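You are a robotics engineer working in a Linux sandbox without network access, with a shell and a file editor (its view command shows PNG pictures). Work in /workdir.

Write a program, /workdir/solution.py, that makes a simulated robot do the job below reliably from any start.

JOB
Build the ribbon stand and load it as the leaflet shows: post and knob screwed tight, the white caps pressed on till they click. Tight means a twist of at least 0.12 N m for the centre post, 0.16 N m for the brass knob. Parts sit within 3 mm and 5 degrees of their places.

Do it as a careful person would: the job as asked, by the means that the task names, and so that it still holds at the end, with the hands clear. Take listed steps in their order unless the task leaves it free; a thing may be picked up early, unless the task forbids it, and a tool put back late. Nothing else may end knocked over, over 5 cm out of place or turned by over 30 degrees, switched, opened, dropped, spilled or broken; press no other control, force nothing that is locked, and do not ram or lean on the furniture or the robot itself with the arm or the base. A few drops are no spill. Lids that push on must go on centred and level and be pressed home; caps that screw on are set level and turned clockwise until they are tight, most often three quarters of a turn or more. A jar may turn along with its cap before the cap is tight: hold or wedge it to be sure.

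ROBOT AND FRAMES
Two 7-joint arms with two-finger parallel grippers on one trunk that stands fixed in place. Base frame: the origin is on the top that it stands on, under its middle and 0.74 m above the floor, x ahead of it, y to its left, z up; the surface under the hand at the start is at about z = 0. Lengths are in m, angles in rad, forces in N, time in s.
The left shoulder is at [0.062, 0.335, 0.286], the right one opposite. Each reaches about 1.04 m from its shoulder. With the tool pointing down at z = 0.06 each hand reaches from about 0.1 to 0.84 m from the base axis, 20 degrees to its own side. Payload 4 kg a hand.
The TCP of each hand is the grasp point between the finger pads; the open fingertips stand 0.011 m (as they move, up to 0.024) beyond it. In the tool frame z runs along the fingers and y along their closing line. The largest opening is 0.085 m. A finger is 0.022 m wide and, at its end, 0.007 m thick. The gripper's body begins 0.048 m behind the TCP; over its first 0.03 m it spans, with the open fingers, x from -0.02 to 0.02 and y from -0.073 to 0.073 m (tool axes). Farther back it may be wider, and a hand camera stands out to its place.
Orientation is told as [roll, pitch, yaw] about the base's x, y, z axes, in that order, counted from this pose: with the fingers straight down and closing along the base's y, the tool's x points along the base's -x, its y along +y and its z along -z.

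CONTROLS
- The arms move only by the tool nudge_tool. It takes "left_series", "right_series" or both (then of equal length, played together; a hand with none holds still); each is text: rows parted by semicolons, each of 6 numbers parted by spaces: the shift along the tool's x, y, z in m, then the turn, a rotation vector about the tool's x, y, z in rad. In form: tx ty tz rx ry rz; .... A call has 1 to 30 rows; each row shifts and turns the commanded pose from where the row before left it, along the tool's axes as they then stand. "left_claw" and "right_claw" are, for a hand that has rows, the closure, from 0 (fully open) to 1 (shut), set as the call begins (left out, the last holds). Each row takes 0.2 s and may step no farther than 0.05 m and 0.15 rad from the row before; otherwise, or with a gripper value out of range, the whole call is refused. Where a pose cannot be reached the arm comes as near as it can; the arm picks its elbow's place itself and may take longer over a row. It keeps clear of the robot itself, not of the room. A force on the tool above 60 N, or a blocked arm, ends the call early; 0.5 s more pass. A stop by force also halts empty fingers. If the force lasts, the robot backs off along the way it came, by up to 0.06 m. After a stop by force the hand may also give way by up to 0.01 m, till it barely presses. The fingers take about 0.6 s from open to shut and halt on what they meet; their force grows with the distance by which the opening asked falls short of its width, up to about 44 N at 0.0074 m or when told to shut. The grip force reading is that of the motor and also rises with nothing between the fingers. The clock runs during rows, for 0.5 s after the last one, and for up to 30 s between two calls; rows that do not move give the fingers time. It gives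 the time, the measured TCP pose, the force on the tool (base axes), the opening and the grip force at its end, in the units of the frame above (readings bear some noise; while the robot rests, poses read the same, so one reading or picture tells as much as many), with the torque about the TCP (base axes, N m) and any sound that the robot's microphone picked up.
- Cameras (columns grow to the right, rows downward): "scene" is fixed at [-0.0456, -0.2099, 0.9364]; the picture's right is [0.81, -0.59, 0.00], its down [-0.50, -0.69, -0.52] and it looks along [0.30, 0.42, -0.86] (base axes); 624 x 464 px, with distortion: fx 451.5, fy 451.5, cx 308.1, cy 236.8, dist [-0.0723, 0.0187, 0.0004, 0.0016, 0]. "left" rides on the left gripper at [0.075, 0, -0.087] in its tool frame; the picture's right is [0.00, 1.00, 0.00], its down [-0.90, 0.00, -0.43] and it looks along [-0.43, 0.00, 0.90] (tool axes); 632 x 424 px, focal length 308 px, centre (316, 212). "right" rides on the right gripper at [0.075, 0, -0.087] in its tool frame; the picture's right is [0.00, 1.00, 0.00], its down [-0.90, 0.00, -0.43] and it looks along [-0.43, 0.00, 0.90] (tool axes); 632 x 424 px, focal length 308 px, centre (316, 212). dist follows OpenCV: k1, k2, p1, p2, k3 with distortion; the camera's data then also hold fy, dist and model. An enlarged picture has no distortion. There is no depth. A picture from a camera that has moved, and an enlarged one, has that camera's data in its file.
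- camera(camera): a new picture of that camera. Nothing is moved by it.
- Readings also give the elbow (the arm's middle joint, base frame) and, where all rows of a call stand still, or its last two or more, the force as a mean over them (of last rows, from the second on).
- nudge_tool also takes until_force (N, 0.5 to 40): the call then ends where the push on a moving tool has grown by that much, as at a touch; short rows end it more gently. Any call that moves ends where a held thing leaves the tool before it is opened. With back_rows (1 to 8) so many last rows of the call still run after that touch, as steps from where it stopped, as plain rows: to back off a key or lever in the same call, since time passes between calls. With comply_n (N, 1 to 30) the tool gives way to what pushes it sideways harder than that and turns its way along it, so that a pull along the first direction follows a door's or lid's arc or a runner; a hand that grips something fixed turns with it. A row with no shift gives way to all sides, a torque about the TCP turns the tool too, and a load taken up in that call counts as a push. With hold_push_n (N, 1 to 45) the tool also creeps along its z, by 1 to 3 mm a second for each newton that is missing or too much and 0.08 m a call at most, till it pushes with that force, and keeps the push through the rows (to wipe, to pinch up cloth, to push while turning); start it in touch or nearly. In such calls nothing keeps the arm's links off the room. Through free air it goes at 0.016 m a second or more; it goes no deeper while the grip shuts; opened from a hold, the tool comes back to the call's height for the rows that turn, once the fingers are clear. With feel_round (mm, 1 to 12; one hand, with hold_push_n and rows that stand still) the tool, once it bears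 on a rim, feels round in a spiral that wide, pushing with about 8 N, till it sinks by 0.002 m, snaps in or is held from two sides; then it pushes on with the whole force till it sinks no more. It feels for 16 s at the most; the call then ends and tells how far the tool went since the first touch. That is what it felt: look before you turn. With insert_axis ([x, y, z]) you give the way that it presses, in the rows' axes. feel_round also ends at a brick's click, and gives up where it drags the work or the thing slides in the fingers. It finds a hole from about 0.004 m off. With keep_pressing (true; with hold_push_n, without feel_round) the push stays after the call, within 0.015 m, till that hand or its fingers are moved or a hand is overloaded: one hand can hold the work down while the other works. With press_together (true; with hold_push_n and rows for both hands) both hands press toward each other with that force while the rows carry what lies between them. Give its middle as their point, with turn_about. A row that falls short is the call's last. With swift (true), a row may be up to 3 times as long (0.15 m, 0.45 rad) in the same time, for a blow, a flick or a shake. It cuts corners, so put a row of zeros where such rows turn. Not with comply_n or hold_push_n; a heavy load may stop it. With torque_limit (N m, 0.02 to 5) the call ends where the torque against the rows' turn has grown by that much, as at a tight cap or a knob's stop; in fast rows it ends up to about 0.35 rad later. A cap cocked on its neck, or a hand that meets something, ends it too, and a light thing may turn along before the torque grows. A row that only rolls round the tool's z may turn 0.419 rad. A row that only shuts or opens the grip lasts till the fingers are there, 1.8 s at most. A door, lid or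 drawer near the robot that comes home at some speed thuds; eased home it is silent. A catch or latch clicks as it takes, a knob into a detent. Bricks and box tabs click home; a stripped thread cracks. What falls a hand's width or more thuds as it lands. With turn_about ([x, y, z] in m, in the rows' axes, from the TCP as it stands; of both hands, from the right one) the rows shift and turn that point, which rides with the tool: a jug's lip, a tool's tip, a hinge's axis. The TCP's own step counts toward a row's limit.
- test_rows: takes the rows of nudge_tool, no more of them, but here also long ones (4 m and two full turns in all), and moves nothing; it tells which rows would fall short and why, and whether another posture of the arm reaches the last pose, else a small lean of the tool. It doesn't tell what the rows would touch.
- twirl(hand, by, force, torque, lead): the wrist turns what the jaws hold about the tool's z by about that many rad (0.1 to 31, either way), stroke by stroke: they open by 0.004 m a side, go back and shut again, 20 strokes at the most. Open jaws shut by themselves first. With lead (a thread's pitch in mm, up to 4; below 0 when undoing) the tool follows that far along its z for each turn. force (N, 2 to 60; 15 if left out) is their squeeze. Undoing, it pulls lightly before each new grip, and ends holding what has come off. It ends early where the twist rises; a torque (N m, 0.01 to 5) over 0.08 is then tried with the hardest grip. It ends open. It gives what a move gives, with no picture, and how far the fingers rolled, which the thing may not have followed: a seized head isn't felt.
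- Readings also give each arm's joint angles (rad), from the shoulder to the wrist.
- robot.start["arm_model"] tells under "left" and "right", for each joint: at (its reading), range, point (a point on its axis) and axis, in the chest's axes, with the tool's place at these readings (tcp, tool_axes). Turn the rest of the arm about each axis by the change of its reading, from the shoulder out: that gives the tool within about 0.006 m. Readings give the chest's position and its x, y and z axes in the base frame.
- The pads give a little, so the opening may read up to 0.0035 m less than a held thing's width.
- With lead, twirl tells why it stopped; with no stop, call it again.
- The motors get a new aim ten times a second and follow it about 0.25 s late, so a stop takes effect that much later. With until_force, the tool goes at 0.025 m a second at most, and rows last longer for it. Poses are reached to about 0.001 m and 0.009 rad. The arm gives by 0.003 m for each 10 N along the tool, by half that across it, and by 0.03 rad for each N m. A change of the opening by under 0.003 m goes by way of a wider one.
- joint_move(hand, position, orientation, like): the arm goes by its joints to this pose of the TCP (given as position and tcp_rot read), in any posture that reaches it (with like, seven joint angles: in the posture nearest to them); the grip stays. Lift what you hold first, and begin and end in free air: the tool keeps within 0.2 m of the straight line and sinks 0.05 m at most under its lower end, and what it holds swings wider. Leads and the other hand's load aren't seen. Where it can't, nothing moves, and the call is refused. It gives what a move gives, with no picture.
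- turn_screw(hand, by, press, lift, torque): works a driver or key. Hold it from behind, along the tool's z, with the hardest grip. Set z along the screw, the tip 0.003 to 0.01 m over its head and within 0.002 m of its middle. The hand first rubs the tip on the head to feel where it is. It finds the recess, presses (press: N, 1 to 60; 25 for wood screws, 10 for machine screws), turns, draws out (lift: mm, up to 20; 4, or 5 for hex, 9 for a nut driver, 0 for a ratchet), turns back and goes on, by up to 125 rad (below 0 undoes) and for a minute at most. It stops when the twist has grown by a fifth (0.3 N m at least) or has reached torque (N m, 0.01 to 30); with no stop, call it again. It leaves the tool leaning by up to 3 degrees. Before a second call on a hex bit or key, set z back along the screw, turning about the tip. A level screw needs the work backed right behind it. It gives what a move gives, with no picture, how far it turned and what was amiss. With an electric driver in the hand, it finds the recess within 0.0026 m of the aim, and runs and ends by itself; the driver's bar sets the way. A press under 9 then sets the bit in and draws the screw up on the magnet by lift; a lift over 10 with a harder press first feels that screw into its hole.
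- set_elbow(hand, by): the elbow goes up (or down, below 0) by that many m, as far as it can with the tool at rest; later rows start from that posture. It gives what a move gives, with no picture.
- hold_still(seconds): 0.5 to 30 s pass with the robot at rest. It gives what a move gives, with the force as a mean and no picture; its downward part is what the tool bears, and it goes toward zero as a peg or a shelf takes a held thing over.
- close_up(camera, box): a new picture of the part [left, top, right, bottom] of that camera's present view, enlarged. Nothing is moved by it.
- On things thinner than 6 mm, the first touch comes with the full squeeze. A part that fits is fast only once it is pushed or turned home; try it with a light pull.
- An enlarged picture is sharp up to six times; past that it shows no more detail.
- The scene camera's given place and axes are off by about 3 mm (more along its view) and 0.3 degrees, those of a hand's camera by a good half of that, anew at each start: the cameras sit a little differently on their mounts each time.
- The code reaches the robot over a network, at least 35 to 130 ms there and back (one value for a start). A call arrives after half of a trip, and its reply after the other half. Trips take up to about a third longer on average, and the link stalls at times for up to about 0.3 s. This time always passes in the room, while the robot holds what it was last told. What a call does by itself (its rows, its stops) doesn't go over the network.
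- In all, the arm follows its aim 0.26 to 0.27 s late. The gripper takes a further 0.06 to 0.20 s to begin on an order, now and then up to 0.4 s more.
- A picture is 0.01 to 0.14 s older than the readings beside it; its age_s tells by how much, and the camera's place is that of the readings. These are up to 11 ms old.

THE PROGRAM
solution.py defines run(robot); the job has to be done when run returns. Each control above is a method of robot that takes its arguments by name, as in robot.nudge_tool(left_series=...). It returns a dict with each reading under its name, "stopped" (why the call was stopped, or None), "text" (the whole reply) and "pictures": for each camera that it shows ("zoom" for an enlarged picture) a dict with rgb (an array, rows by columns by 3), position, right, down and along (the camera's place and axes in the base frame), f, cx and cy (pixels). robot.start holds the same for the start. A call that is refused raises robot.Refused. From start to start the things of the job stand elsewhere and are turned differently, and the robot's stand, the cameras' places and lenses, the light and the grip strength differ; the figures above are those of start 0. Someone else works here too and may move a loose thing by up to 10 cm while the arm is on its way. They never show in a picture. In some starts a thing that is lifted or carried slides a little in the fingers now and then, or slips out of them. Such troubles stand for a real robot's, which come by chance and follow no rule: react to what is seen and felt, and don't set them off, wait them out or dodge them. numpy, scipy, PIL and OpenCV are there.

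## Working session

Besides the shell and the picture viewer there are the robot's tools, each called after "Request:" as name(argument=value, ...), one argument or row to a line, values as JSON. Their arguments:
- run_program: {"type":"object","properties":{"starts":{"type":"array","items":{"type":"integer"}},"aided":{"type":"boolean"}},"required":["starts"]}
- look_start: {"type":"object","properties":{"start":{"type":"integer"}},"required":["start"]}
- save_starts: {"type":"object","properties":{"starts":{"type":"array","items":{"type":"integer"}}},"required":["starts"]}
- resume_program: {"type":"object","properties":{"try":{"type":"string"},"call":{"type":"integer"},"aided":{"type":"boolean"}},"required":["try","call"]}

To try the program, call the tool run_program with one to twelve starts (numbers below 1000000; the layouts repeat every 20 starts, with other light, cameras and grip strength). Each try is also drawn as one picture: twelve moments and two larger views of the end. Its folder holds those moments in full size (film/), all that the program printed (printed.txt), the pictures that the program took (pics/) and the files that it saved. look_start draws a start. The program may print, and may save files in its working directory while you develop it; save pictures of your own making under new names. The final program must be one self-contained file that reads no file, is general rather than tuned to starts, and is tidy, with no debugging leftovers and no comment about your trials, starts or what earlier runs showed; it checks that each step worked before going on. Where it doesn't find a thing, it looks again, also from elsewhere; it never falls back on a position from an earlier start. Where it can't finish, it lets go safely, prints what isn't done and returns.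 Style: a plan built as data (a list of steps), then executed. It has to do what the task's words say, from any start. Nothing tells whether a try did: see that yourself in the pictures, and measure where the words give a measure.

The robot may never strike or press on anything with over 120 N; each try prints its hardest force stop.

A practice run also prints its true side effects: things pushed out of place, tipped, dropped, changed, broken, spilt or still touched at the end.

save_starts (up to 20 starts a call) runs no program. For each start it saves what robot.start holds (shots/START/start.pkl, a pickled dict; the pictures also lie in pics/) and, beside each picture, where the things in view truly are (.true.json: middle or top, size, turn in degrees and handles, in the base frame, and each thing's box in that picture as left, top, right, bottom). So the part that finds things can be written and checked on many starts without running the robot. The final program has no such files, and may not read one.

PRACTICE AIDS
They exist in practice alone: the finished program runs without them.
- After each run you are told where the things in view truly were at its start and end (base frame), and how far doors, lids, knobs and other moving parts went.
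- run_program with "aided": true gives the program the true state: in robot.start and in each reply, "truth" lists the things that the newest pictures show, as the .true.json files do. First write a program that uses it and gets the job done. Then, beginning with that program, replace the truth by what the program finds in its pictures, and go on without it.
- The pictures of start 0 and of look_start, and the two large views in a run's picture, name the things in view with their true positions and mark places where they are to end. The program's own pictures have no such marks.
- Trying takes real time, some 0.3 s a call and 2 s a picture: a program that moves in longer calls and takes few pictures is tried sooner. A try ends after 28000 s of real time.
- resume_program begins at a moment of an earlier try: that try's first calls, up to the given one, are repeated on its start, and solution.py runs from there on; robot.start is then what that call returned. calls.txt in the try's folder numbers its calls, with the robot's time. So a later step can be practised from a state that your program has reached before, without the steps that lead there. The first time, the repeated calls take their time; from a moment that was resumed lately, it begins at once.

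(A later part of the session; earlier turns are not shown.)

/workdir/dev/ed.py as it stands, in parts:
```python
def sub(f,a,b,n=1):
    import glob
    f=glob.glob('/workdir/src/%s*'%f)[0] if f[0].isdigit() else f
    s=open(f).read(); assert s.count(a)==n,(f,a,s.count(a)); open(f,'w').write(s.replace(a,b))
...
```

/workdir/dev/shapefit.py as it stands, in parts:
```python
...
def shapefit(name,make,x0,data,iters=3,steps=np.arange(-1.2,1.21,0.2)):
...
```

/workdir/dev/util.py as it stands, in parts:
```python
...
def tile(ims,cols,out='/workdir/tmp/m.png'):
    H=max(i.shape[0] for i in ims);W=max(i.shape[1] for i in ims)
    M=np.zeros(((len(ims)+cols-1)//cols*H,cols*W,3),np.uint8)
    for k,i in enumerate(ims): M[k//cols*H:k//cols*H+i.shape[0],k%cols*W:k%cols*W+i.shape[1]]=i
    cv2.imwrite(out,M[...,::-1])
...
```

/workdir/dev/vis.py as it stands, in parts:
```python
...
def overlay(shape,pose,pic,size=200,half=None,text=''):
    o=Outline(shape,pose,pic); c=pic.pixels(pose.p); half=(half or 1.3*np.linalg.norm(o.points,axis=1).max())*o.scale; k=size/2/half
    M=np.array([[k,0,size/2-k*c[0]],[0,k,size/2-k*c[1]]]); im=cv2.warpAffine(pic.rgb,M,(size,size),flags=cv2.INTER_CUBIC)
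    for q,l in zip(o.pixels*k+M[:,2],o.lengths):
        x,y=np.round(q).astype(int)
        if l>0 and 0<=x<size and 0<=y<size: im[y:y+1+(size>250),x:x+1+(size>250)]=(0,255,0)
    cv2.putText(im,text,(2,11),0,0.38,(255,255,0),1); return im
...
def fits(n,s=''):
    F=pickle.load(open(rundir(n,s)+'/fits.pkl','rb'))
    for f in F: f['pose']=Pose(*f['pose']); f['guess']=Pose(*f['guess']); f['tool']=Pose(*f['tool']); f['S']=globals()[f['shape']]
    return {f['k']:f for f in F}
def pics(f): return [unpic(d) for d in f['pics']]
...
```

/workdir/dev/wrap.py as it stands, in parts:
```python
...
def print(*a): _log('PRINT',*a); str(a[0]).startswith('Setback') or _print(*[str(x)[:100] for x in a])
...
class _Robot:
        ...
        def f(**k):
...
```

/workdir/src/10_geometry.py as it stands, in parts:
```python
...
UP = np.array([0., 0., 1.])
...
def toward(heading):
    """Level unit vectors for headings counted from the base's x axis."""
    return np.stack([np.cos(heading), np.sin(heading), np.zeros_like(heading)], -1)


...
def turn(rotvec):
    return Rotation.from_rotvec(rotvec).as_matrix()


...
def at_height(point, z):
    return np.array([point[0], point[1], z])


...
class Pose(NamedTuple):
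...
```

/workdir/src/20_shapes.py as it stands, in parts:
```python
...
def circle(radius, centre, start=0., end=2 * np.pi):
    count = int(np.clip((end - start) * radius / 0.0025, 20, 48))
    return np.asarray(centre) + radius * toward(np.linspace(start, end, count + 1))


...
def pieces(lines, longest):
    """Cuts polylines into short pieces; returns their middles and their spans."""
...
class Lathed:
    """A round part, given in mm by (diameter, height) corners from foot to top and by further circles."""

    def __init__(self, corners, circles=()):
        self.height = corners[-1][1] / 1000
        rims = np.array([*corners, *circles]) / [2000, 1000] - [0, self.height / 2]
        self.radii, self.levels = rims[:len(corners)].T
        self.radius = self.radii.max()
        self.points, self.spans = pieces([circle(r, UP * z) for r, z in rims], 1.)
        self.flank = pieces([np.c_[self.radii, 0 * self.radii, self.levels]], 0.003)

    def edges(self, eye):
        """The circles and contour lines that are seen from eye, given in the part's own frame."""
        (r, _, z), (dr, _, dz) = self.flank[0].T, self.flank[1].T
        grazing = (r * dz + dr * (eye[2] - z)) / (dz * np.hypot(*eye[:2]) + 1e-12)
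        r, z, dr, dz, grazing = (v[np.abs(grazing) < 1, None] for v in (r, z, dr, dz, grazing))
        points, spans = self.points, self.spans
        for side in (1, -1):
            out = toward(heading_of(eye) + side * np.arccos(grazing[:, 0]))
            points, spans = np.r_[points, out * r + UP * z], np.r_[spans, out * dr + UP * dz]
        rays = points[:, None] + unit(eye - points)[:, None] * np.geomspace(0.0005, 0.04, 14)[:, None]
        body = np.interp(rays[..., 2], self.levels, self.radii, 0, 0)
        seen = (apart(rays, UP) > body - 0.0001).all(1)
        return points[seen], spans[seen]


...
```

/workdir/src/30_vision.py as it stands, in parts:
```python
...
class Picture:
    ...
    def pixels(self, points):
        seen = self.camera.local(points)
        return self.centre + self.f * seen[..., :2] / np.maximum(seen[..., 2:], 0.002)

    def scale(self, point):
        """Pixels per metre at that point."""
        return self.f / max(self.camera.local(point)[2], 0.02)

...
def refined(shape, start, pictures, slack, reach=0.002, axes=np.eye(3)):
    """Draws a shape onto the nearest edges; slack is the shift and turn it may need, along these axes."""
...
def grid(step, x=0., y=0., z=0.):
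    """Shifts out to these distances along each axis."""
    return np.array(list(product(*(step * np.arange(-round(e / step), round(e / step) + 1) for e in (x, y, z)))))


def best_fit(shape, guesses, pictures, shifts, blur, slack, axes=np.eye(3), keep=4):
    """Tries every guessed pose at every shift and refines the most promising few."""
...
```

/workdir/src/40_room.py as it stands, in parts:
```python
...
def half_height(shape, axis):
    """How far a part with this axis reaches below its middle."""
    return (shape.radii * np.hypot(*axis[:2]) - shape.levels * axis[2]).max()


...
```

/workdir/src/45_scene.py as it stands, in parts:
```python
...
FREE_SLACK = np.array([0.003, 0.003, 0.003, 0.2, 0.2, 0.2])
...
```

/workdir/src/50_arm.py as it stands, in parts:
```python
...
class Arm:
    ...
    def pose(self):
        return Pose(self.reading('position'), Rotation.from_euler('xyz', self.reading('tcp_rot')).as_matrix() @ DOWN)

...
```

```bash
cd /workdir; cat src/70_job*; cat dev/wrap.py dev/build.sh dev/vis.py dev/shapefit.py dev/ed.py
```

```text
# ---------------------------------------------------------------- doing the job

def likeliest(misses):
    """The offset from a seat at which a part is most likely to go in, after misses at these offsets."""
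    offsets = grid(0.0003, 0.004, 0.004)
    chance = np.exp(-apart(offsets, 0 * UP) / 0.001)
    for miss in misses:
        chance *= 1 - 0.85 * np.exp(-(apart(offsets, miss) / 0.0011) ** 4)
    return offsets[chance.argmax()]


class Job(Handler):
    def engage(self, step, short_by):
        """Lowers the held part onto its seat, by touch, until its foot is at most short_by from its end."""
        arm, part, entry, misses = self.arm, self.arm.part, BASE_TOP + step.entry, []

        def lined_up(height):
            """The hand's pose with the foot at this height over the seat, the foot in it, and its lowest height."""
            _, seated = self.mounting(arm, step, part, arm.held, arm.pose.heading)
            if seated is None:
                raise Mishap(f'the {part.name} sits too crooked in the fingers')
            foot = part.ends(arm.held)[0]
            return seated.shifted(UP * (height - seated.world(foot)[2])), foot, seated.world(foot)[2]

        self.travel(lined_up(entry + 0.02)[0])
        for _ in range(4):
            self.check_base()
            self.check_grip()
            above = lined_up(entry + 0.004)[0]
            if apart(above.p, arm.pose.p) > 0.006 or abs(wrapped(above.heading - arm.pose.heading)) > 0.1:
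                self.travel(above.shifted(0.016 * UP))
            height, allowed = entry + 0.004, len(misses) + 3
            while len(misses) < allowed:
                pose, foot, lowest = lined_up(height)
                arm.settle(pose.shifted(likeliest(misses) * (height > entry - 0.03)), foot)
                far = height - lowest > 0.03
                if far:
                    touched = arm.lower(min(height - lowest - 0.007, max(height - entry + 0.032, entry - height)), 3., 0.003)
                else:
                    touched = arm.lower(height - lowest + 0.003 * (lowest < BASE_TOP + step.foot + 0.001), 3.)
                if not far and self.foot()[2] < lowest + short_by:
                    return
                if touched or not far:
                    misses.append(self.foot() - self.seat(step, part).p)
                    arm.shift(UP * np.clip(entry + 0.004 - self.foot()[2], 0.003, 0.014))
                height = self.foot()[2]
            self.lift_clear()
        raise Mishap(f'the {part.name} does not go onto its seat')

    def set_on(self, step, part, short_by):
        """Fetches the part and lets go of it on its seat; the fingers stay round it."""
        self.fetch(step, part)
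        self.engage(step, short_by)
        self.let_go()

    def is_set_on(self, step, part):
        """Whether the part is on its seat, even if not yet home."""
        return (apart(part.pose.p, self.seat(step, part).p) < 0.005 and part.pose.R[2, 2] > 0.97
                and BASE_TOP + step.foot - 0.004 < part.ends(part.pose)[0, 2] < BASE_TOP + step.entry - 0.002)

    def reach_over(self, part, height, width):
        """Brings an empty hand straight down over a part that is set on, until its fingertips are at that height."""
        place = at_height(part.pose.p, height + fingertip(width))
        poses = [Pose(place, attitude(self.arm.pose.heading + spin)) for spin in sorted(wrapped(SPINS), key=abs)]
        blocks = self.blocks(self.arm, part)
        pose = min(poses, key=lambda pose: self.arm.strain(pose) + crowding(pose, hand_balls(width), blocks))
        above = pose.shifted(UP * max(0.01, part.block().top + 0.015 - height))
        self.travel(above, width)
        self.arm.settle(above)
        if self.arm.lower(self.arm.pose.p[2] - place[2], 5., 0.003):
            raise Mishap(f'a finger met something beside the {part.name}')

    # -- the ways of mounting that PLAN names

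    def push_home(self, step, part):
        self.set_on(step, part, 0.005)
        self.withdraw(part)

    def slide_on(self, step, part):
        self.set_on(step, part, 0.005)
        self.withdraw(part)

    def click_on(self, step, part):
        for arm in self.arms:
            arm.clicked = False
        if not self.is_set_on(step, part):
            self.fetch(step, part)
            self.engage(step, 0.006)
            if not self.arm.clicked:
                self.arm.lower(0.008, 6., 0.001)
            self.let_go()
            self.withdraw(part)
        if not self.arm.clicked:
            self.reach_over(part, part.block().top + 0.005, 0.)
            self.arm.lower(0.018, 14., 0.001)
            self.withdraw(part)

    def screw_on(self, step, part):
        if self.is_set_on(step, part):
            self.reach_over(part, part.ends(part.pose)[0, 2] + part.kind.grip - 0.007, opening_for(part))
        else:
            self.set_on(step, part, step.entry - step.foot - 0.0028)
        arm, stopped = self.arm, None
        arm.settle(Pose(at_height(self.scene.base.p, arm.pose.p[2]), attitude(arm.pose.heading)))
        for _ in range(4):
            stopped = stopped or arm.call('twirl', hand=arm.side, by=31., force=20., torque=step.torque, lead=THREAD_PITCH)
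        self.withdraw(part)
        if 'rose to the torque' not in str(stopped):
            raise Mishap(f'the {part.name} did not come tight ({stopped})')

    # -- steps

    def confirm(self, step, part):
        """Looks whether the part sits in its place."""
        seat = part.pose = self.seat(step, part)
        if not self.measure(part, [seat], 0.005):
            part.pose = seat
            raise Mishap(f'the {part.name} is not seen in its place')
        off = part.pose.p - seat.p
        if np.hypot(*off[:2]) > 0.0024 + 0.003 * bool(step.torque) or abs(off[2]) > 0.0022 or part.pose.R[2, 2] < np.cos(0.075):
            raise Mishap(f'the {part.name} does not sit right')
        part.mounted = True

    def carry_out(self, step):
        alike = [p for p in self.scene.parts if p.name == f'{step.colour} {step.kind}' and not p.mounted]
        for attempt in range(ATTEMPTS + len(alike)):
            part = min(alike, key=lambda p: (p.pose is None or not self.is_set_on(step, p), p.setbacks // 2))
            try:
                if attempt:
                    self.free_hand()
                self.locate(part)
                getattr(self, step.how)(step, part)
                self.confirm(step, part)
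                return
            except Mishap as mishap:
                part.setbacks += 1
                print(f'Setback: {mishap}.')
        raise Mishap(f'the {part.name} could not be mounted')

    def leave(self):
        """Ends with the hands empty and clear of everything."""
        if self.arm is None:
            return
        with suppress(Mishap):
            self.free_hand()
        with suppress(Mishap):
            if self.arm.part is not None:
                part = self.arm.part
                self.arm.lower(self.foot()[2], 2.5, 0.003)
                self.let_go()
                self.withdraw(part)
        with suppress(Mishap):
            self.travel(self.arm.rest(self.middle))


def run(robot):
    job, steps = Job(robot), list(PLAN)
    try:
        job.survey()
        job.take_stock()
        while steps:
            job.carry_out(steps[0])
            steps.pop(0)
        print('The ribbon stand is built and loaded.')
    except Mishap as mishap:
        print(f'Stopping, as {mishap}. Not mounted: ' + ', '.join(f'{step.colour} {step.kind}' for step in steps) + '.')
    job.leave()

# ======================= DEV WRAPPER (not part of the solution) =======================
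import time as _t, pickle as _pk, os as _os, traceback as _tb, sys as _sys
cv2.setNumThreads(1)
np.set_printoptions(precision=4,suppress=True,linewidth=200)
_LOG=open('log.txt','w'); _S={'clock':0,'n':0,'k':0,'depth':0,'job':None,'t0':_t.time()}
def _log(*a): _LOG.write('%4d %6.1f '%(_S['n'],_S['clock'])+' '.join(str(x) for x in a)+'\n'); _LOG.flush()
_print=print
def print(*a): _log('PRINT',*a); str(a[0]).startswith('Setback') or _print(*[str(x)[:100] for x in a])
def _ps(p):
    if p is None: return 'None'
    return '%s ax%s'%(p.p.round(4),p.R[:,2].round(3))
def _hp(p): return 'None' if p is None else '%s h%.2f l%.2f'%(p.p.round(4),wrapped(p.heading),p.lean)
def _pic(p): return dict(rgb=cv2.imencode('.jpg',p.rgb,[cv2.IMWRITE_JPEG_QUALITY,97,cv2.IMWRITE_JPEG_SAMPLING_FACTOR,cv2.IMWRITE_JPEG_SAMPLING_FACTOR_444])[1],f=p.f,centre=p.centre,given=tuple(p.given),error=tuple(p.lens.error),grey=p.lens.grey,clear=cv2.imencode('.png',p.clear)[1])
def _shape(s): return [k for k,v in globals().items() if v is s][0]
def _true(p):
    T=[np.array(t['centre'])-p for t in _S.get('truth') or [] if 'centre' in t]; d=min(T,key=np.linalg.norm,default=None)
    return '' if d is None or np.linalg.norm(d)>0.02 else 'true-fit %s'%(d*1000).round(1)
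def _wrapfit(name):
    f=globals()[name]
    def g(shape,start,pictures,*a,**k):
        _S['depth']+=1
        try: r=f(shape,start,pictures,*a,**k)
        finally: _S['depth']-=1
        fr=_sys._getframe(1); who=fr.f_code.co_name
        if _S['depth']==0 and not who.startswith('find_'):
            who+='<'+fr.f_back.f_code.co_name
            g0=start[0] if isinstance(start,list) else start; _S['k']+=1
            _log('  fit',_S['k'],who,_shape(shape),_ps(r.pose),'share %.2f sup %.3f'%(r.share,r.support),'d',((r.pose.p-g0.p)*1000).round(1),_true(r.pose.p))
            arm=_S['job'].arm
            _FITS.append(dict(k=_S['k'],who=who,shape=_shape(shape),guess=tuple(g0),pose=tuple(r.pose),share=r.share,pics=[_pic(p) for p in pictures],tool=tuple(arm.pose),width=arm.width,step=_S.get('step'),truth=_S.get('truth')))
        return r
    globals()[name]=g
_FITS=[]
for _n in ('best_fit','refined'): _wrapfit(_n)
def _wrap(cls,name,after=None,before=None):
    f=getattr(cls,name)
    def g(self,*a,**k):
        if before: _log(before(self,*a,**k))
        r=f(self,*a,**k)
        if after: _log(after(self,r,*a,**k))
        return r
    setattr(cls,name,g)
def _state(a): return '%s %s q3 %.1f q7 %.1f'%(a.side[0],_hp(a.pose),*a.reading('joint angles')[[2,6]])
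_LAST=99
class _Done(BaseException): pass
def _step(s,step):
  _S['step']=tuple(step); _save(s)
  if sum(p.mounted for p in s.scene.parts)>=_LAST: raise _Done()
  return '=== %s  cpu %.0f real %.0f'%(tuple(step),_t.process_time(),_t.time()-_S['t0'])
_STATES={}
def _save(j):
    _STATES[_S['n']]=dict(step=_S.get('step'),base=tuple(j.scene.base),mat=tuple(j.scene.mat),fixed=[tuple(b) for b in j.scene.fixed],clutter=[tuple(b) for b in j.scene.clutter],parts=[(None if p.pose is None else tuple(p.pose),p.mounted) for p in j.scene.parts],lens=[(a.lens.grey,tuple(a.lens.error)) for a in j.arms],arm=j.arm.side)
_wrap(Job,'carry_out',before=_step)
_wrap(Job,'survey',lambda s,r:'\n'.join('   %s %s'%(p.name,_ps(p.pose)) for p in s.scene.parts)+'\n   blocks %d'%len(s.scene.clutter))
_wrap(Job,'calibrate',lambda s,r:'calib %s %s %s base %s yaw %.4f'%(s.arm.side,s.arm.lens.error.p*1000,rotvec_of(s.arm.lens.error.R)*1000,s.scene.base.p,heading_of(s.scene.base.R[:,0])))
_wrap(Job,'choose_grasp',lambda s,r,*a:' grasp %s cost %.2f %s held %s slant %.2f put %s'%(r.arm.side,r.cost,_hp(r.pose),r.held.p,slant_of(r.held),r.put_down))
_wrap(Job,'check_grip',lambda s,r,*a:' held now %s'%_ps(s.arm.held),lambda s,*a:' held was %s w %.4f'%(_ps(s.arm.held),s.arm.reading('gripper_width')))
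_wrap(Job,'travel',lambda s,r,g,*a,**k:'    travel %s err %s'%(_state(s.arm),((s.arm.pose.p-g.p)*1000).round(1)))
_wrap(Arm,'settle',lambda s,r,g,point=(0,0,0),**k:'    settle err %s rot %s'%(((s.pose.world(point)-g.world(point))*1000).round(1),(rotvec_of(s.pose.R@g.R.T)*1000).round()))
_wrap(Arm,'lower',lambda s,r,*a,**k:'   lower %s -> %s %s F%s foot %s'%(np.round(a,4),r,s.pose.p,s.reading('contact_force'),None if s.part is None else _S['job'].foot()))
0 and _wrap(Arm,'swing_to',lambda s,r,g,*a:'    swing %s err %s'%(_state(s),((s.pose.p-g.p)*1000).round(1)))
_wrap(Job,'inspect',lambda s,r,*a:'   inspect -> %s'%_ps(r))
_wrap(Arm,'set_fingers',lambda s,r,w:'    fingers %.3f -> %.4f %s N F%s %s'%(w,s.reading('gripper_width'),s.reading('grip_force'),s.reading('contact_force'),s.pose.p))
_init=Job.__init__
def _jinit(s,r): _init(s,r); _S['job']=s
Job.__init__=_jinit
class _Robot:
    def __init__(s,r): s._r=r; s.start=r.start; s.Refused=r.Refused
    def __getattr__(s,name):
        def f(**k):
            _S['n']+=1
            r=getattr(s._r,name)(**k)
            if 'clock' in r: _S['clock']=r['clock']
            for _a in ('left','right'):
                _q=r.get(_a+'_joint angles')
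                if _q is not None and abs(_q[2])>1.1 and _S['n']>20: _log('TWIST',_a,np.round(_q,2))
            if r.get('heard'): _log('HEARD',r['heard'])
            if r.get('stopped') and not ('until_force' in k and 'force on the tool changed' in r['stopped']): _log('STOPPED',name,r['stopped'])
            if name=='twirl': _log('TWIRL',k,r.get('fingers rolled'),r.get('strokes'),r[k['hand']+'_position'],r[k['hand']+'_tcp_rot'])
            if r.get('truth'): _S['truth']=r['truth']
            return r
        return f
def _restore(j):
    st=_pk.load(open(_RESUME[0]+'/states.pkl','rb'))[_RESUME[1]]; _S['n']=_RESUME[1]
    j.scene.base,j.scene.mat=Pose(*st['base']),Pose(*st['mat']); j.scene.fixed=[Block(*b) for b in st['fixed']]; j.scene.clutter=[Block(*b) for b in st['clutter']]
    for p,(pose,m) in zip(j.scene.parts,st['parts']): p.pose,p.mounted=(None if pose is None else Pose(*pose)),m
    for a,(g,e) in zip(j.arms,st['lens']): a.lens.grey,a.lens.error=g,Pose(*e)
    j.arm=getattr(j,st['arm']); j.middle=j.scene.base.p[1]; del PLAN[:sum(p.mounted for p in j.scene.parts)]
_run=run
_RESUME=None
def run(robot):
    if _RESUME: Job.survey=_restore; Job.take_stock=lambda s:None
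    try: _run(_Robot(robot))
    except _Done: pass
    except BaseException: _log(_tb.format_exc()); _print(_tb.format_exc()[-200:])
    finally:
        import resource; _log('END cpu %.0f real %.0f mem %d'%(_t.process_time(),_t.time()-_S['t0'],resource.getrusage(0).ru_maxrss//1024))
        _pk.dump(_FITS,open('fits.pkl','wb')); _pk.dump(_STATES,open('states.pkl','wb'))
#!/bin/bash
# build.sh [final] [extra python line]
cd /workdir
if [ "$1" = final ]; then cat src/*.py > solution.py; else cat src/*.py dev/wrap.py > solution.py; [ -n "$1" ] && echo "$1" >> solution.py; fi
python -c "compile(open('/workdir/solution.py').read(),'s','exec')" && wc -l solution.py
import sys,pickle,glob,time
exec(''.join(open(f).read() for f in sorted(glob.glob('/workdir/src/*.py'))))
sys.path.insert(0,'/workdir/dev')
from util import tile
def survey(f):
    D=pickle.load(open(f,'rb')); L={s:Lens(np.full(3,150,np.float32)) for s in('left','right')}
    P=[Picture(d['pic'],L[d['side']],[Pose(d['p'],d['R']).world(b) for b in finger_blocks(0.085)]) for d in D]
    for l in L.values(): l.balance([p for p in P if p.lens is l])
    T=list({(t['name'],tuple(t['centre'])):t for d in D for t in d['truth']}.values())
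    return P,T
def overlay(shape,pose,pic,size=200,half=None,text=''):
    o=Outline(shape,pose,pic); c=pic.pixels(pose.p); half=(half or 1.3*np.linalg.norm(o.points,axis=1).max())*o.scale; k=size/2/half
    M=np.array([[k,0,size/2-k*c[0]],[0,k,size/2-k*c[1]]]); im=cv2.warpAffine(pic.rgb,M,(size,size),flags=cv2.INTER_CUBIC)
    for q,l in zip(o.pixels*k+M[:,2],o.lengths):
        x,y=np.round(q).astype(int)
        if l>0 and 0<=x<size and 0<=y<size: im[y:y+1+(size>250),x:x+1+(size>250)]=(0,255,0)
    cv2.putText(im,text,(2,11),0,0.38,(255,255,0),1); return im
np.set_printoptions(precision=4,suppress=True,linewidth=180)
def unpic(d):
    p=Picture.__new__(Picture); p.rgb=cv2.imdecode(d['rgb'],-1); p.clear=cv2.imdecode(d['clear'],-1); p.f=d['f']; p.centre=d['centre']; p.given=Pose(*d['given']); p.lens=Lens(d['grey'],Pose(*d['error'])); return p
def rundir(n,s=''): return sorted(glob.glob('/workdir/runs/%03d_start%s'%(n,s if s!='' else '*')))[0]
def fits(n,s=''):
    F=pickle.load(open(rundir(n,s)+'/fits.pkl','rb'))
    for f in F: f['pose']=Pose(*f['pose']); f['guess']=Pose(*f['guess']); f['tool']=Pose(*f['tool']); f['S']=globals()[f['shape']]
    return {f['k']:f for f in F}
def pics(f): return [unpic(d) for d in f['pics']]
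def show(F,ks,size=300,cols=4,half=None):
    tile([overlay(F[k]['S'],F[k]['pose'],p,size,half,'%d %s %.2f'%(k,F[k]['who'][:18],F[k]['share'])) for k in ks for p in pics(F[k])],cols)
def scene_of(n,s='',i=0):
    S=pickle.load(open(rundir(n,s)+'/states.pkl','rb')); st=S[sorted(S)[i]]
    sc=Scene([np.array([0.062,0.335,0.286]),np.array([0.062,-0.335,0.286])]); sc.base,sc.mat=Pose(*st['base']),Pose(*st['mat']); sc.fixed=[Block(*b) for b in st['fixed']]; sc.clutter=[Block(*b) for b in st.get('clutter',[])]
    for p,(pose,m) in zip(sc.parts,st['parts']): p.pose,p.mounted=(None if pose is None else Pose(*pose)),m
    return sc
exec(open('/workdir/dev/vis.py').read())
SL=FREE_SLACK
def shapefit(name,make,x0,data,iters=3,steps=np.arange(-1.2,1.21,0.2)):
    x=np.array(x0,float); D=[[f['pose'],pics(f)] for f in data]
    def sc(S): 
        t=0
        for pose,P in D:
            for p in P:
                o=Outline(S,pose,p); t+=(p.edge_strength(o.pixels[None],o.normals,0)[0]-0.1)@o.lengths
        return t
    for it in range(iters):
        for i in range(len(x)):
            s=steps*(1 if it==0 else 0.4)
            v=[sc(make(*(x+d*np.eye(len(x))[i]))) for d in s]; x[i]+=s[int(np.argmax(v))]
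        S=make(*x); sh=[]
        for d in D: f=refined(S,d[0],d[1],SL,0.001); d[0]=f.pose; sh.append(f.share)
        if it==iters-1: print(name,x.round(2),'share',np.round(sh,2),'z',np.round([d[0].p[2]*1000 for d in D],1),flush=True)
    return S,D
def sub(f,a,b,n=1):
    import glob
    f=glob.glob('/workdir/src/%s*'%f)[0] if f[0].isdigit() else f
    s=open(f).read(); assert s.count(a)==n,(f,a,s.count(a)); open(f,'w').write(s.replace(a,b))
def func(f,name,new):
    """replace def/class-method 'name' (up to the next def/comment/class at same or lower indent)"""
    import glob,re
    f=glob.glob('/workdir/src/%s*'%f)[0]; L=open(f).read().split('\n')
    idx=[i for i,l in enumerate(L) if re.match(r'\s*(def|class) %s\b'%name,l)]; assert len(idx)==1,(name,idx)
    i=idx[0]; ind=len(L[i])-len(L[i].lstrip()); j=i+1
    while j<len(L) and (not L[j].strip() or len(L[j])-len(L[j].lstrip())>ind): j+=1
    k=j
    while not L[k-1].strip(): k-=1
    L[i:(k if new else j)]=new.strip('\n').split('\n') if new else []
    open(f,'w').write('\n'.join(L))
```

```bash
cd /workdir; cat > dev/c1.py <<'E'
exec(open('/workdir/dev/vis.py').read())
ims=[]
for s,k in ((9,14),(15,10),(19,12),(19,10),(2,142)):
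    F=fits(23,s); f=F[k]
    for p in pics(f):
        c=p.pixels(f['pose'].p); half=0.02*p.scale(f['pose'].p); size=330; kk=size/2/half
        M=np.array([[kk,0,size/2-kk*c[0]],[0,kk,size/2-kk*c[1]]]); im=cv2.warpAffine(p.rgb,M,(size,size),flags=cv2.INTER_CUBIC)
        g=im.astype(float); lo,hi=np.percentile(g,1),np.percentile(g,99.5); ims.append(((g-lo)/(hi-lo)*255).clip(0,255).astype(np.uint8))
tile(ims,4)
E
python dev/c1.py
```

```text
(no output)
```

View /workdir/tmp/m.png

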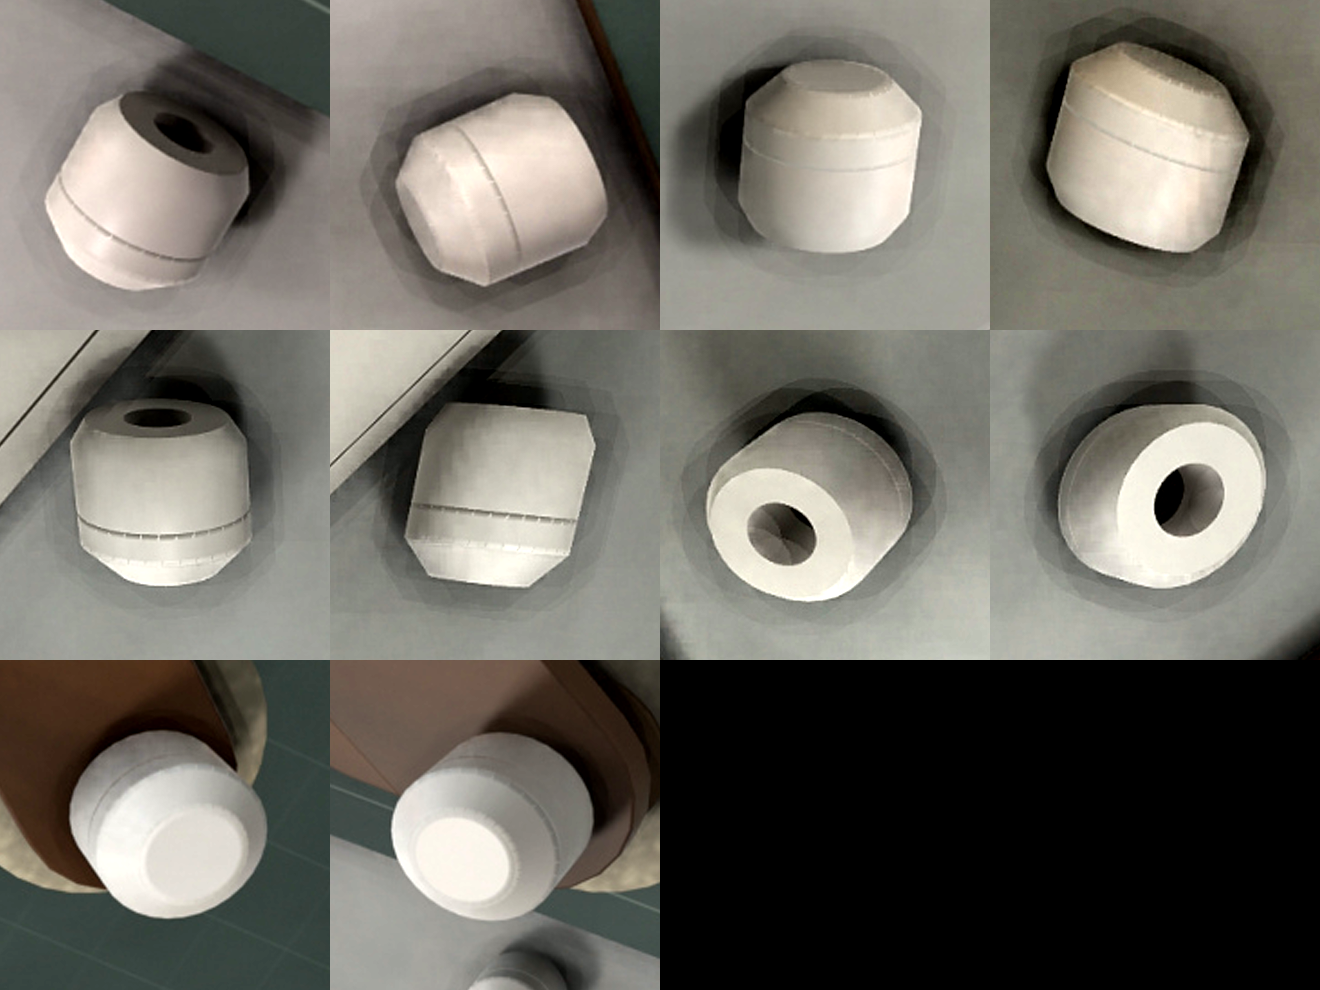

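```bash
cd /workdir; cat > dev/c2.py <<'E'
exec(open('/workdir/dev/shapefit.py').read())
def mk(d0,z1,d,z2,dt,g,h): return Lathed([(d0,0),(d,z1),(d,z2),(dt,19)],[(h,0),(d,g)])
x0=(16,3,20,15.5,11.5,12.3,7)
S=mk(*x0); data=[]
def allposes(S,p):
    T=[(0,1),(np.pi/2,32),(np.pi,1)]
    return [Pose(p,turn(toward(h)*t)) for t,c in T for h in np.arange(c)*2*np.pi/c]
for s,k in ((9,14),(15,10),(19,12),(19,10),(2,142),(2,10),(0,10),(3,10),(3,12)):
    F=fits(23,s); f=F[k]
    if f['shape']!='CAP': print('skip',s,k,f['shape']); continue
    P=pics(f); t=time.time()
    r=best_fit(S,allposes(S,f['pose'].p),P,grid(0.0025,0.0075,0.0075,0.005),0.0013,FREE_SLACK,keep=34)
    r=refined(S,r.pose,P,FREE_SLACK,0.001)
    print(s,k,r.pose.p,r.pose.R[:,2],round(r.share,2),round(time.time()-t,1)); f['pose']=r.pose; data.append(f)
S,D=shapefit('cap',mk,x0,data,4)
tile([overlay(S,d[0],p,260) for d in D for p in d[1]][:15],5)
E
python dev/c2.py
```

```text
9 14 [0.1791 0.0655 0.0013] [-0.0569  0.1063  0.9927] 0.34 1.2
15 10 [0.3906 0.4836 0.0067] [-0.0379 -0.0213  0.9991] 0.32 1.0
19 12 [0.5142 0.3449 0.0087] [-0.6806  0.7326  0.0108] 0.37 0.8
19 10 [0.4979 0.2766 0.009 ] [ 0.0003 -0.0035 -1.    ] 0.46 0.9
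2 142 [ 0.2846 -0.0974  0.1364] [-0.0376  0.0304  0.9988] 0.5 1.2
2 10 [0.2083 0.1129 0.0159] [0.0048 0.011  0.9999] 0.59 0.9
0 10 [0.3527 0.4191 0.0158] [ 0.0039 -0.0048  1.    ] 0.54 1.7
3 10 [0.3178 0.0807 0.0155] [-0.013  -0.0234  0.9996] 0.58 1.1
3 12 [0.5295 0.2478 0.0088] [-0.0394 -0.0105  0.9992] 0.54 1.0
cap [16.52  3.6  19.8  15.22 10.98 11.74  7.8 ] share [0.34 0.31 0.4  0.51 0.56 0.63 0.59 0.61 0.6 ] z [  0.7   6.6   8.6   9.  136.4  15.9  15.9  15.5   9. ]
```

View /workdir/tmp/m.png

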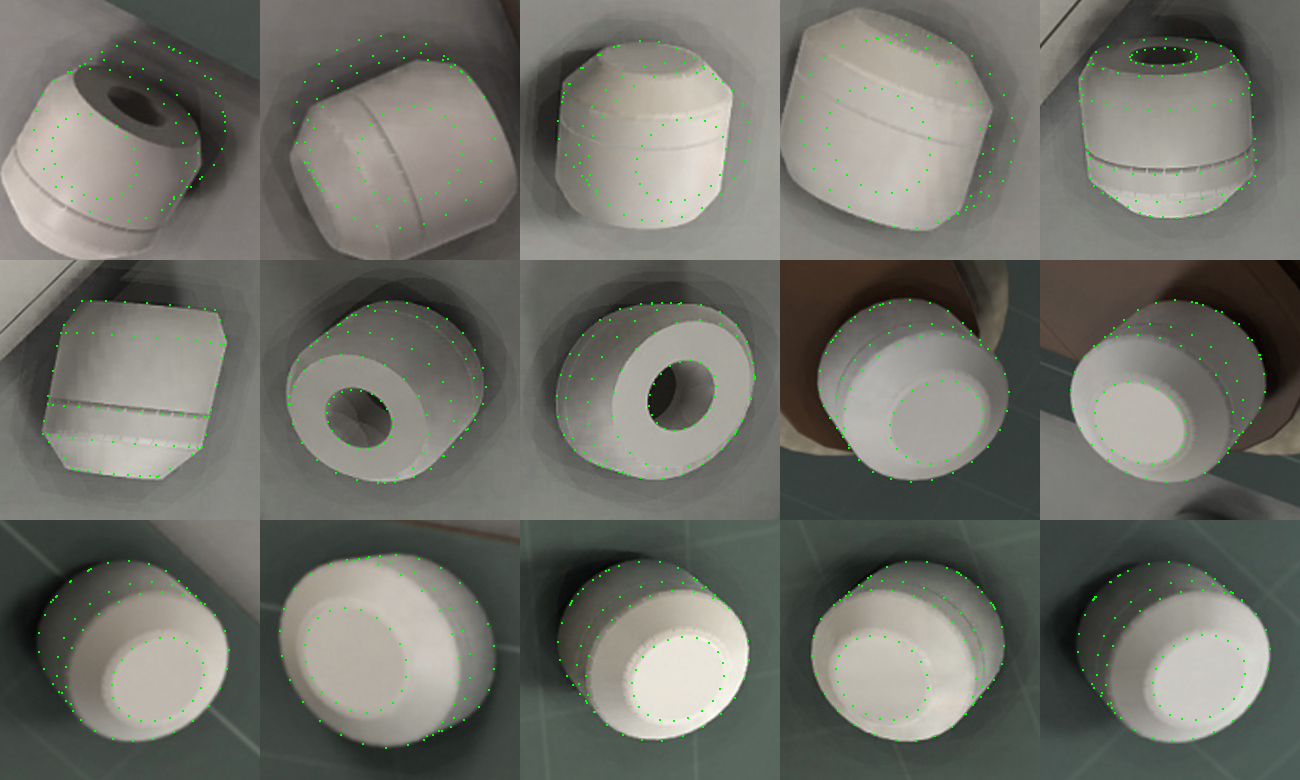

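```bash
cd /workdir; cat > dev/c1.py <<'E'
exec(open('/workdir/dev/vis.py').read())
ims=[]
for s in (3,9,15):
    F=fits(23,s)
    print(s,[(k,f['who'][:9],round(f['share'],2),round(f['pose'].R[2,2],1)) for k,f in F.items() if f['shape']=='KNOB' and f['who'].startswith('inspect')][1::2])
for s,k in ((3,131),(3,136),(9,139),(15,160),(15,190),(15,201)):
    F=fits(23,s); f=F[k]
    if f['shape']!='KNOB': continue
    for p in pics(f):
        c=p.pixels(f['pose'].p); half=0.028*p.scale(f['pose'].p); size=300; kk=size/2/half
        M=np.array([[kk,0,size/2-kk*c[0]],[0,kk,size/2-kk*c[1]]]); im=cv2.warpAffine(p.rgb,M,(size,size),flags=cv2.INTER_CUBIC)
        ims.append(im)
tile(ims,4)
E
python dev/c1.py | sed 's/np.float64//g'
```

```text
3 [(131, 'inspect<g', (0.61), (-1.0)), (136, 'inspect<g', (0.33), (1.0))]
9 [(133, 'inspect<g', (0.63), (-1.0)), (138, 'inspect<g', (0.31), (0.9)), (141, 'inspect<g', (0.33), (1.0)), (150, 'inspect<g', (0.16), (0.8)), (152, 'inspect<g', (0.31), (0.9)), (155, 'inspect<g', (0.51), (0.0)), (160, 'inspect<g', (0.51), (0.0)), (165, 'inspect<g', (0.55), (1.0)), (171, 'inspect<g', (0.53), (1.0))]
15 [(150, 'inspect<g', (0.61), (1.0)), (153, 'inspect<g', (0.53), (0.0)), (158, 'inspect<g', (0.35), (0.9)), (161, 'inspect<g', (0.3), (0.9)), (164, 'inspect<g', (0.3), (1.0)), (181, 'inspect<g', (0.31), (1.0)), (184, 'inspect<g', (0.3), (1.0)), (201, 'inspect<g', (0.32), (1.0))]
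```

View /workdir/tmp/m.png

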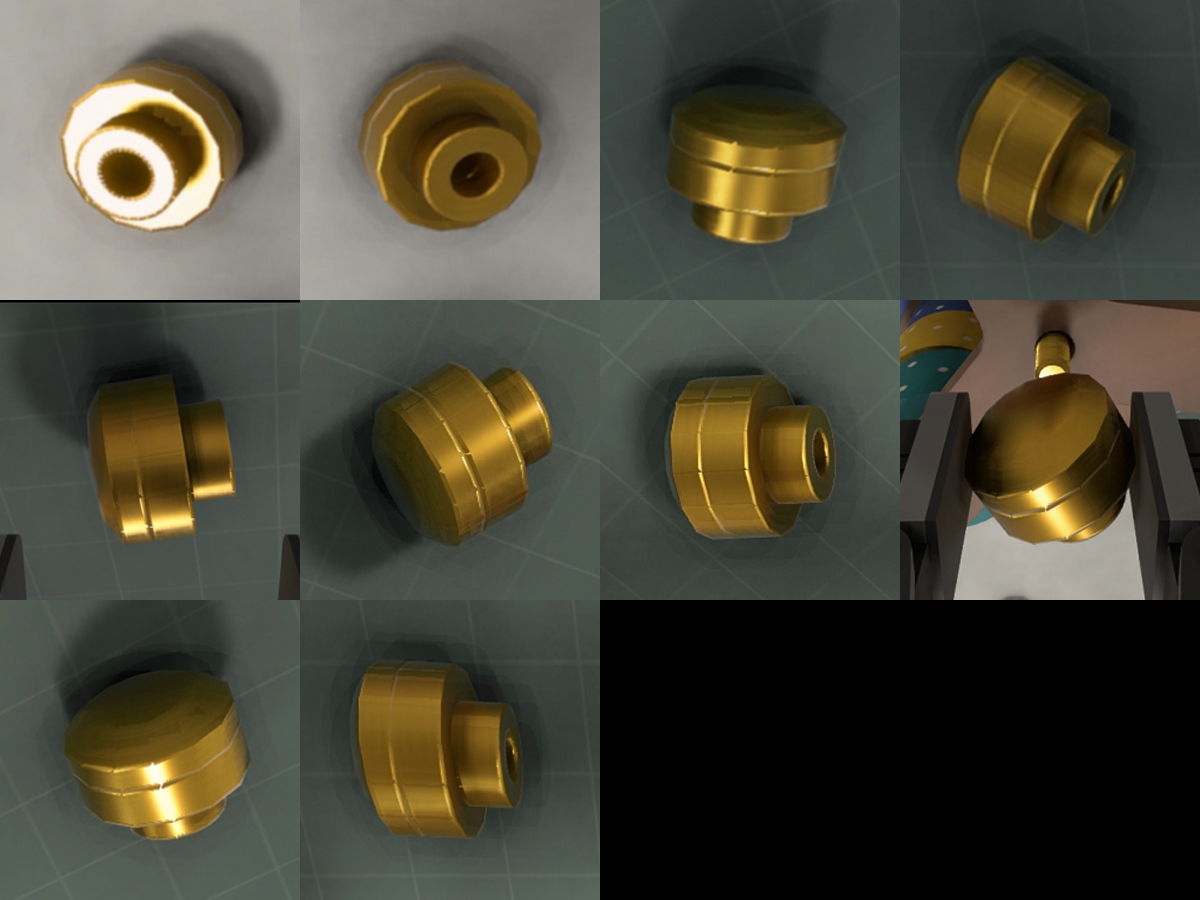

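```bash
cd /workdir; cat > tmp/e.py <<'E'
exec(open('/workdir/dev/ed.py').read())
sub('20','''    """A round part, given in mm by (diameter, height) corners from foot to top and by further circles."""

    def __init__(self, corners, circles=()):
        self.height = corners[-1][1] / 1000
        rims = np.array([*corners, *circles]) / [2000, 1000] - [0, self.height / 2]
        self.radii, self.levels = rims[:len(corners)].T
        self.radius = self.radii.max()
        self.points, self.spans = pieces([circle(r, UP * z) for r, z in rims], 1.)
''','''    """A round part, given in mm by (diameter, height) corners from foot to top and by further circles.

    The corners whose numbers are listed in blunt show no circle.
    """

    def __init__(self, corners, circles=(), blunt=()):
        self.height = corners[-1][1] / 1000
        rims = np.array([*corners, *circles]) / [2000, 1000] - [0, self.height / 2]
        self.radii, self.levels = rims[:len(corners)].T
        self.radius = self.radii.max()
        self.points, self.spans = pieces([circle(r, UP * z) for i, (r, z) in enumerate(rims) if i not in blunt], 1.)
''')
E
python tmp/e.py; cat > dev/c2.py <<'E'
exec(open('/workdir/dev/shapefit.py').read())
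def allposes(S,p,fl):
    T=[(0,1),(np.pi/2,32),(np.pi,1)]
    return [Pose(at_height(p,z+half_height(S,R[:,2])),R) for z in fl for R in [turn(toward(h)*t) for t,c in T for h in np.arange(c)*2*np.pi/c]]
def go(name,mk,x0,L):
    S=mk(*x0); data=[]
    for s,k in L:
        F=fits(23,s); f=F[k]
        if f['shape']!=name: print('skip',s,k,f['shape']); continue
        P=pics(f); t=time.time()
        G=allposes(S,f['pose'].p,(0,0.007)) if f['pose'].p[2]<0.05 else [f['pose']]
        r=best_fit(S,G,P,grid(0.002,0.012,0.012),0.0011,FREE_SLACK,keep=34)
        r=refined(S,r.pose,P,FREE_SLACK,0.001)
        print(s,k,r.pose.p,r.pose.R[:,2],round(r.share,2),round(time.time()-t,1)); f['pose']=r.pose; data.append(f)
    S,D=shapefit(name,mk,x0,data,4)
    return [overlay(S,d[0],p,260) for d in D for p in d[1]][:10]
a=go('CAP',lambda d0,z1,d,z2,dt,g,h: Lathed([(d0,0),(d,z1),(d,z2),(dt,19)],[(h,0),(d,g)],[1]),(16.5,3.4,19.8,15.2,11,11.8,7.6),((9,14),(15,10),(19,12),(19,10),(2,142),(2,10),(0,10),(3,10),(3,12)))
b=go('KNOB',lambda d0,z1,d,z2,z3,g,h: Lathed([(d0,0),(d0,z1),(d,z1),(d,z2),(18,z3),(4,24)],[(h,0),(d,g)],[4,5]),(18,8,29.6,20.6,22.9,16,8.5),((3,131),(3,136),(9,138),(15,150),(15,158),(9,141),(9,152),(9,165),(15,161),(15,181),(15,201),(9,171)))
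tile(a+b,5)
E
python dev/c2.py
```

```text
9 14 [0.1767 0.0659 0.0092] [-0.9936  0.0874  0.0712] 0.52 0.8
15 10 [0.3899 0.4815 0.0172] [ 0.8491 -0.5281 -0.0119] 0.32 0.9
19 12 [0.5141 0.345  0.0086] [-0.687   0.7266  0.0068] 0.48 1.0
19 10 [0.4979 0.2766 0.009 ] [ 0.0039 -0.007  -1.    ] 0.54 0.7
2 142 [ 0.2847 -0.0974  0.1365] [-0.0263  0.0102  0.9996] 0.53 0.1
2 10 [0.2083 0.1129 0.016 ] [ 0.0047 -0.      1.    ] 0.61 0.9
0 10 [0.3527 0.419  0.0159] [-0.0024 -0.0053  1.    ] 0.57 0.8
3 10 [0.3177 0.0807 0.0156] [-0.009  -0.0133  0.9999] 0.58 0.8
3 12 [0.5294 0.2478 0.009 ] [-0.0047 -0.0032  1.    ] 0.57 0.9
CAP [16.62  3.84 19.72 15.2  11.   11.68  7.8 ] share [0.51 0.31 0.48 0.53 0.54 0.61 0.58 0.59 0.58] z [  9.2  17.2   8.6   9.  136.6  16.   15.9  15.6   9. ]
3 131 [0.1467 0.0258 0.0113] [ 0.0052 -0.0052 -1.    ] 0.6 1.1
3 136 [ 0.3687 -0.2936  0.0213] [ 0.8645 -0.5026  0.0103] 0.55 1.0
9 138 [ 0.2882 -0.0904  0.021 ] [ 0.9965 -0.0013  0.0835] 0.55 1.0
15 150 [0.2523 0.1868 0.018 ] [-0.0023  0.0116  0.9999] 0.63 1.0
15 158 [ 0.2932 -0.193   0.0124] [-0.1912 -0.1959  0.9618] 0.34 1.1
9 141 [ 0.2878 -0.0891  0.0207] [ 0.986  -0.1383  0.0928] 0.55 1.0
9 152 [0.3152 0.0325 0.0208] [ 0.6532  0.7572 -0.0008] 0.52 1.0
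9 165 [ 0.3336 -0.0905  0.0186] [0.0021 0.0012 1.    ] 0.68 1.0
15 161 [ 0.2932 -0.1392  0.0204] [ 0.7731 -0.6341  0.0147] 0.54 1.0
15 181 [ 0.2938 -0.1904  0.0207] [ 0.9723 -0.2131  0.0956] 0.56 1.1
15 201 [ 0.2889 -0.1951  0.0206] [ 0.9941 -0.057   0.0926] 0.54 1.2
9 171 [0.3154 0.1494 0.1373] [-0.0054  0.0024  1.    ] 0.61 0.1
KNOB [18.    8.   29.6  21.08 20.42 16.    8.58] share [0.6  0.59 0.55 0.64 0.35 0.57 0.57 0.66 0.58 0.58 0.58 0.61] z [ 11.4  21.3  20.8  17.7  12.   20.7  20.9  18.2  20.4  20.9  20.8 137. ]
```

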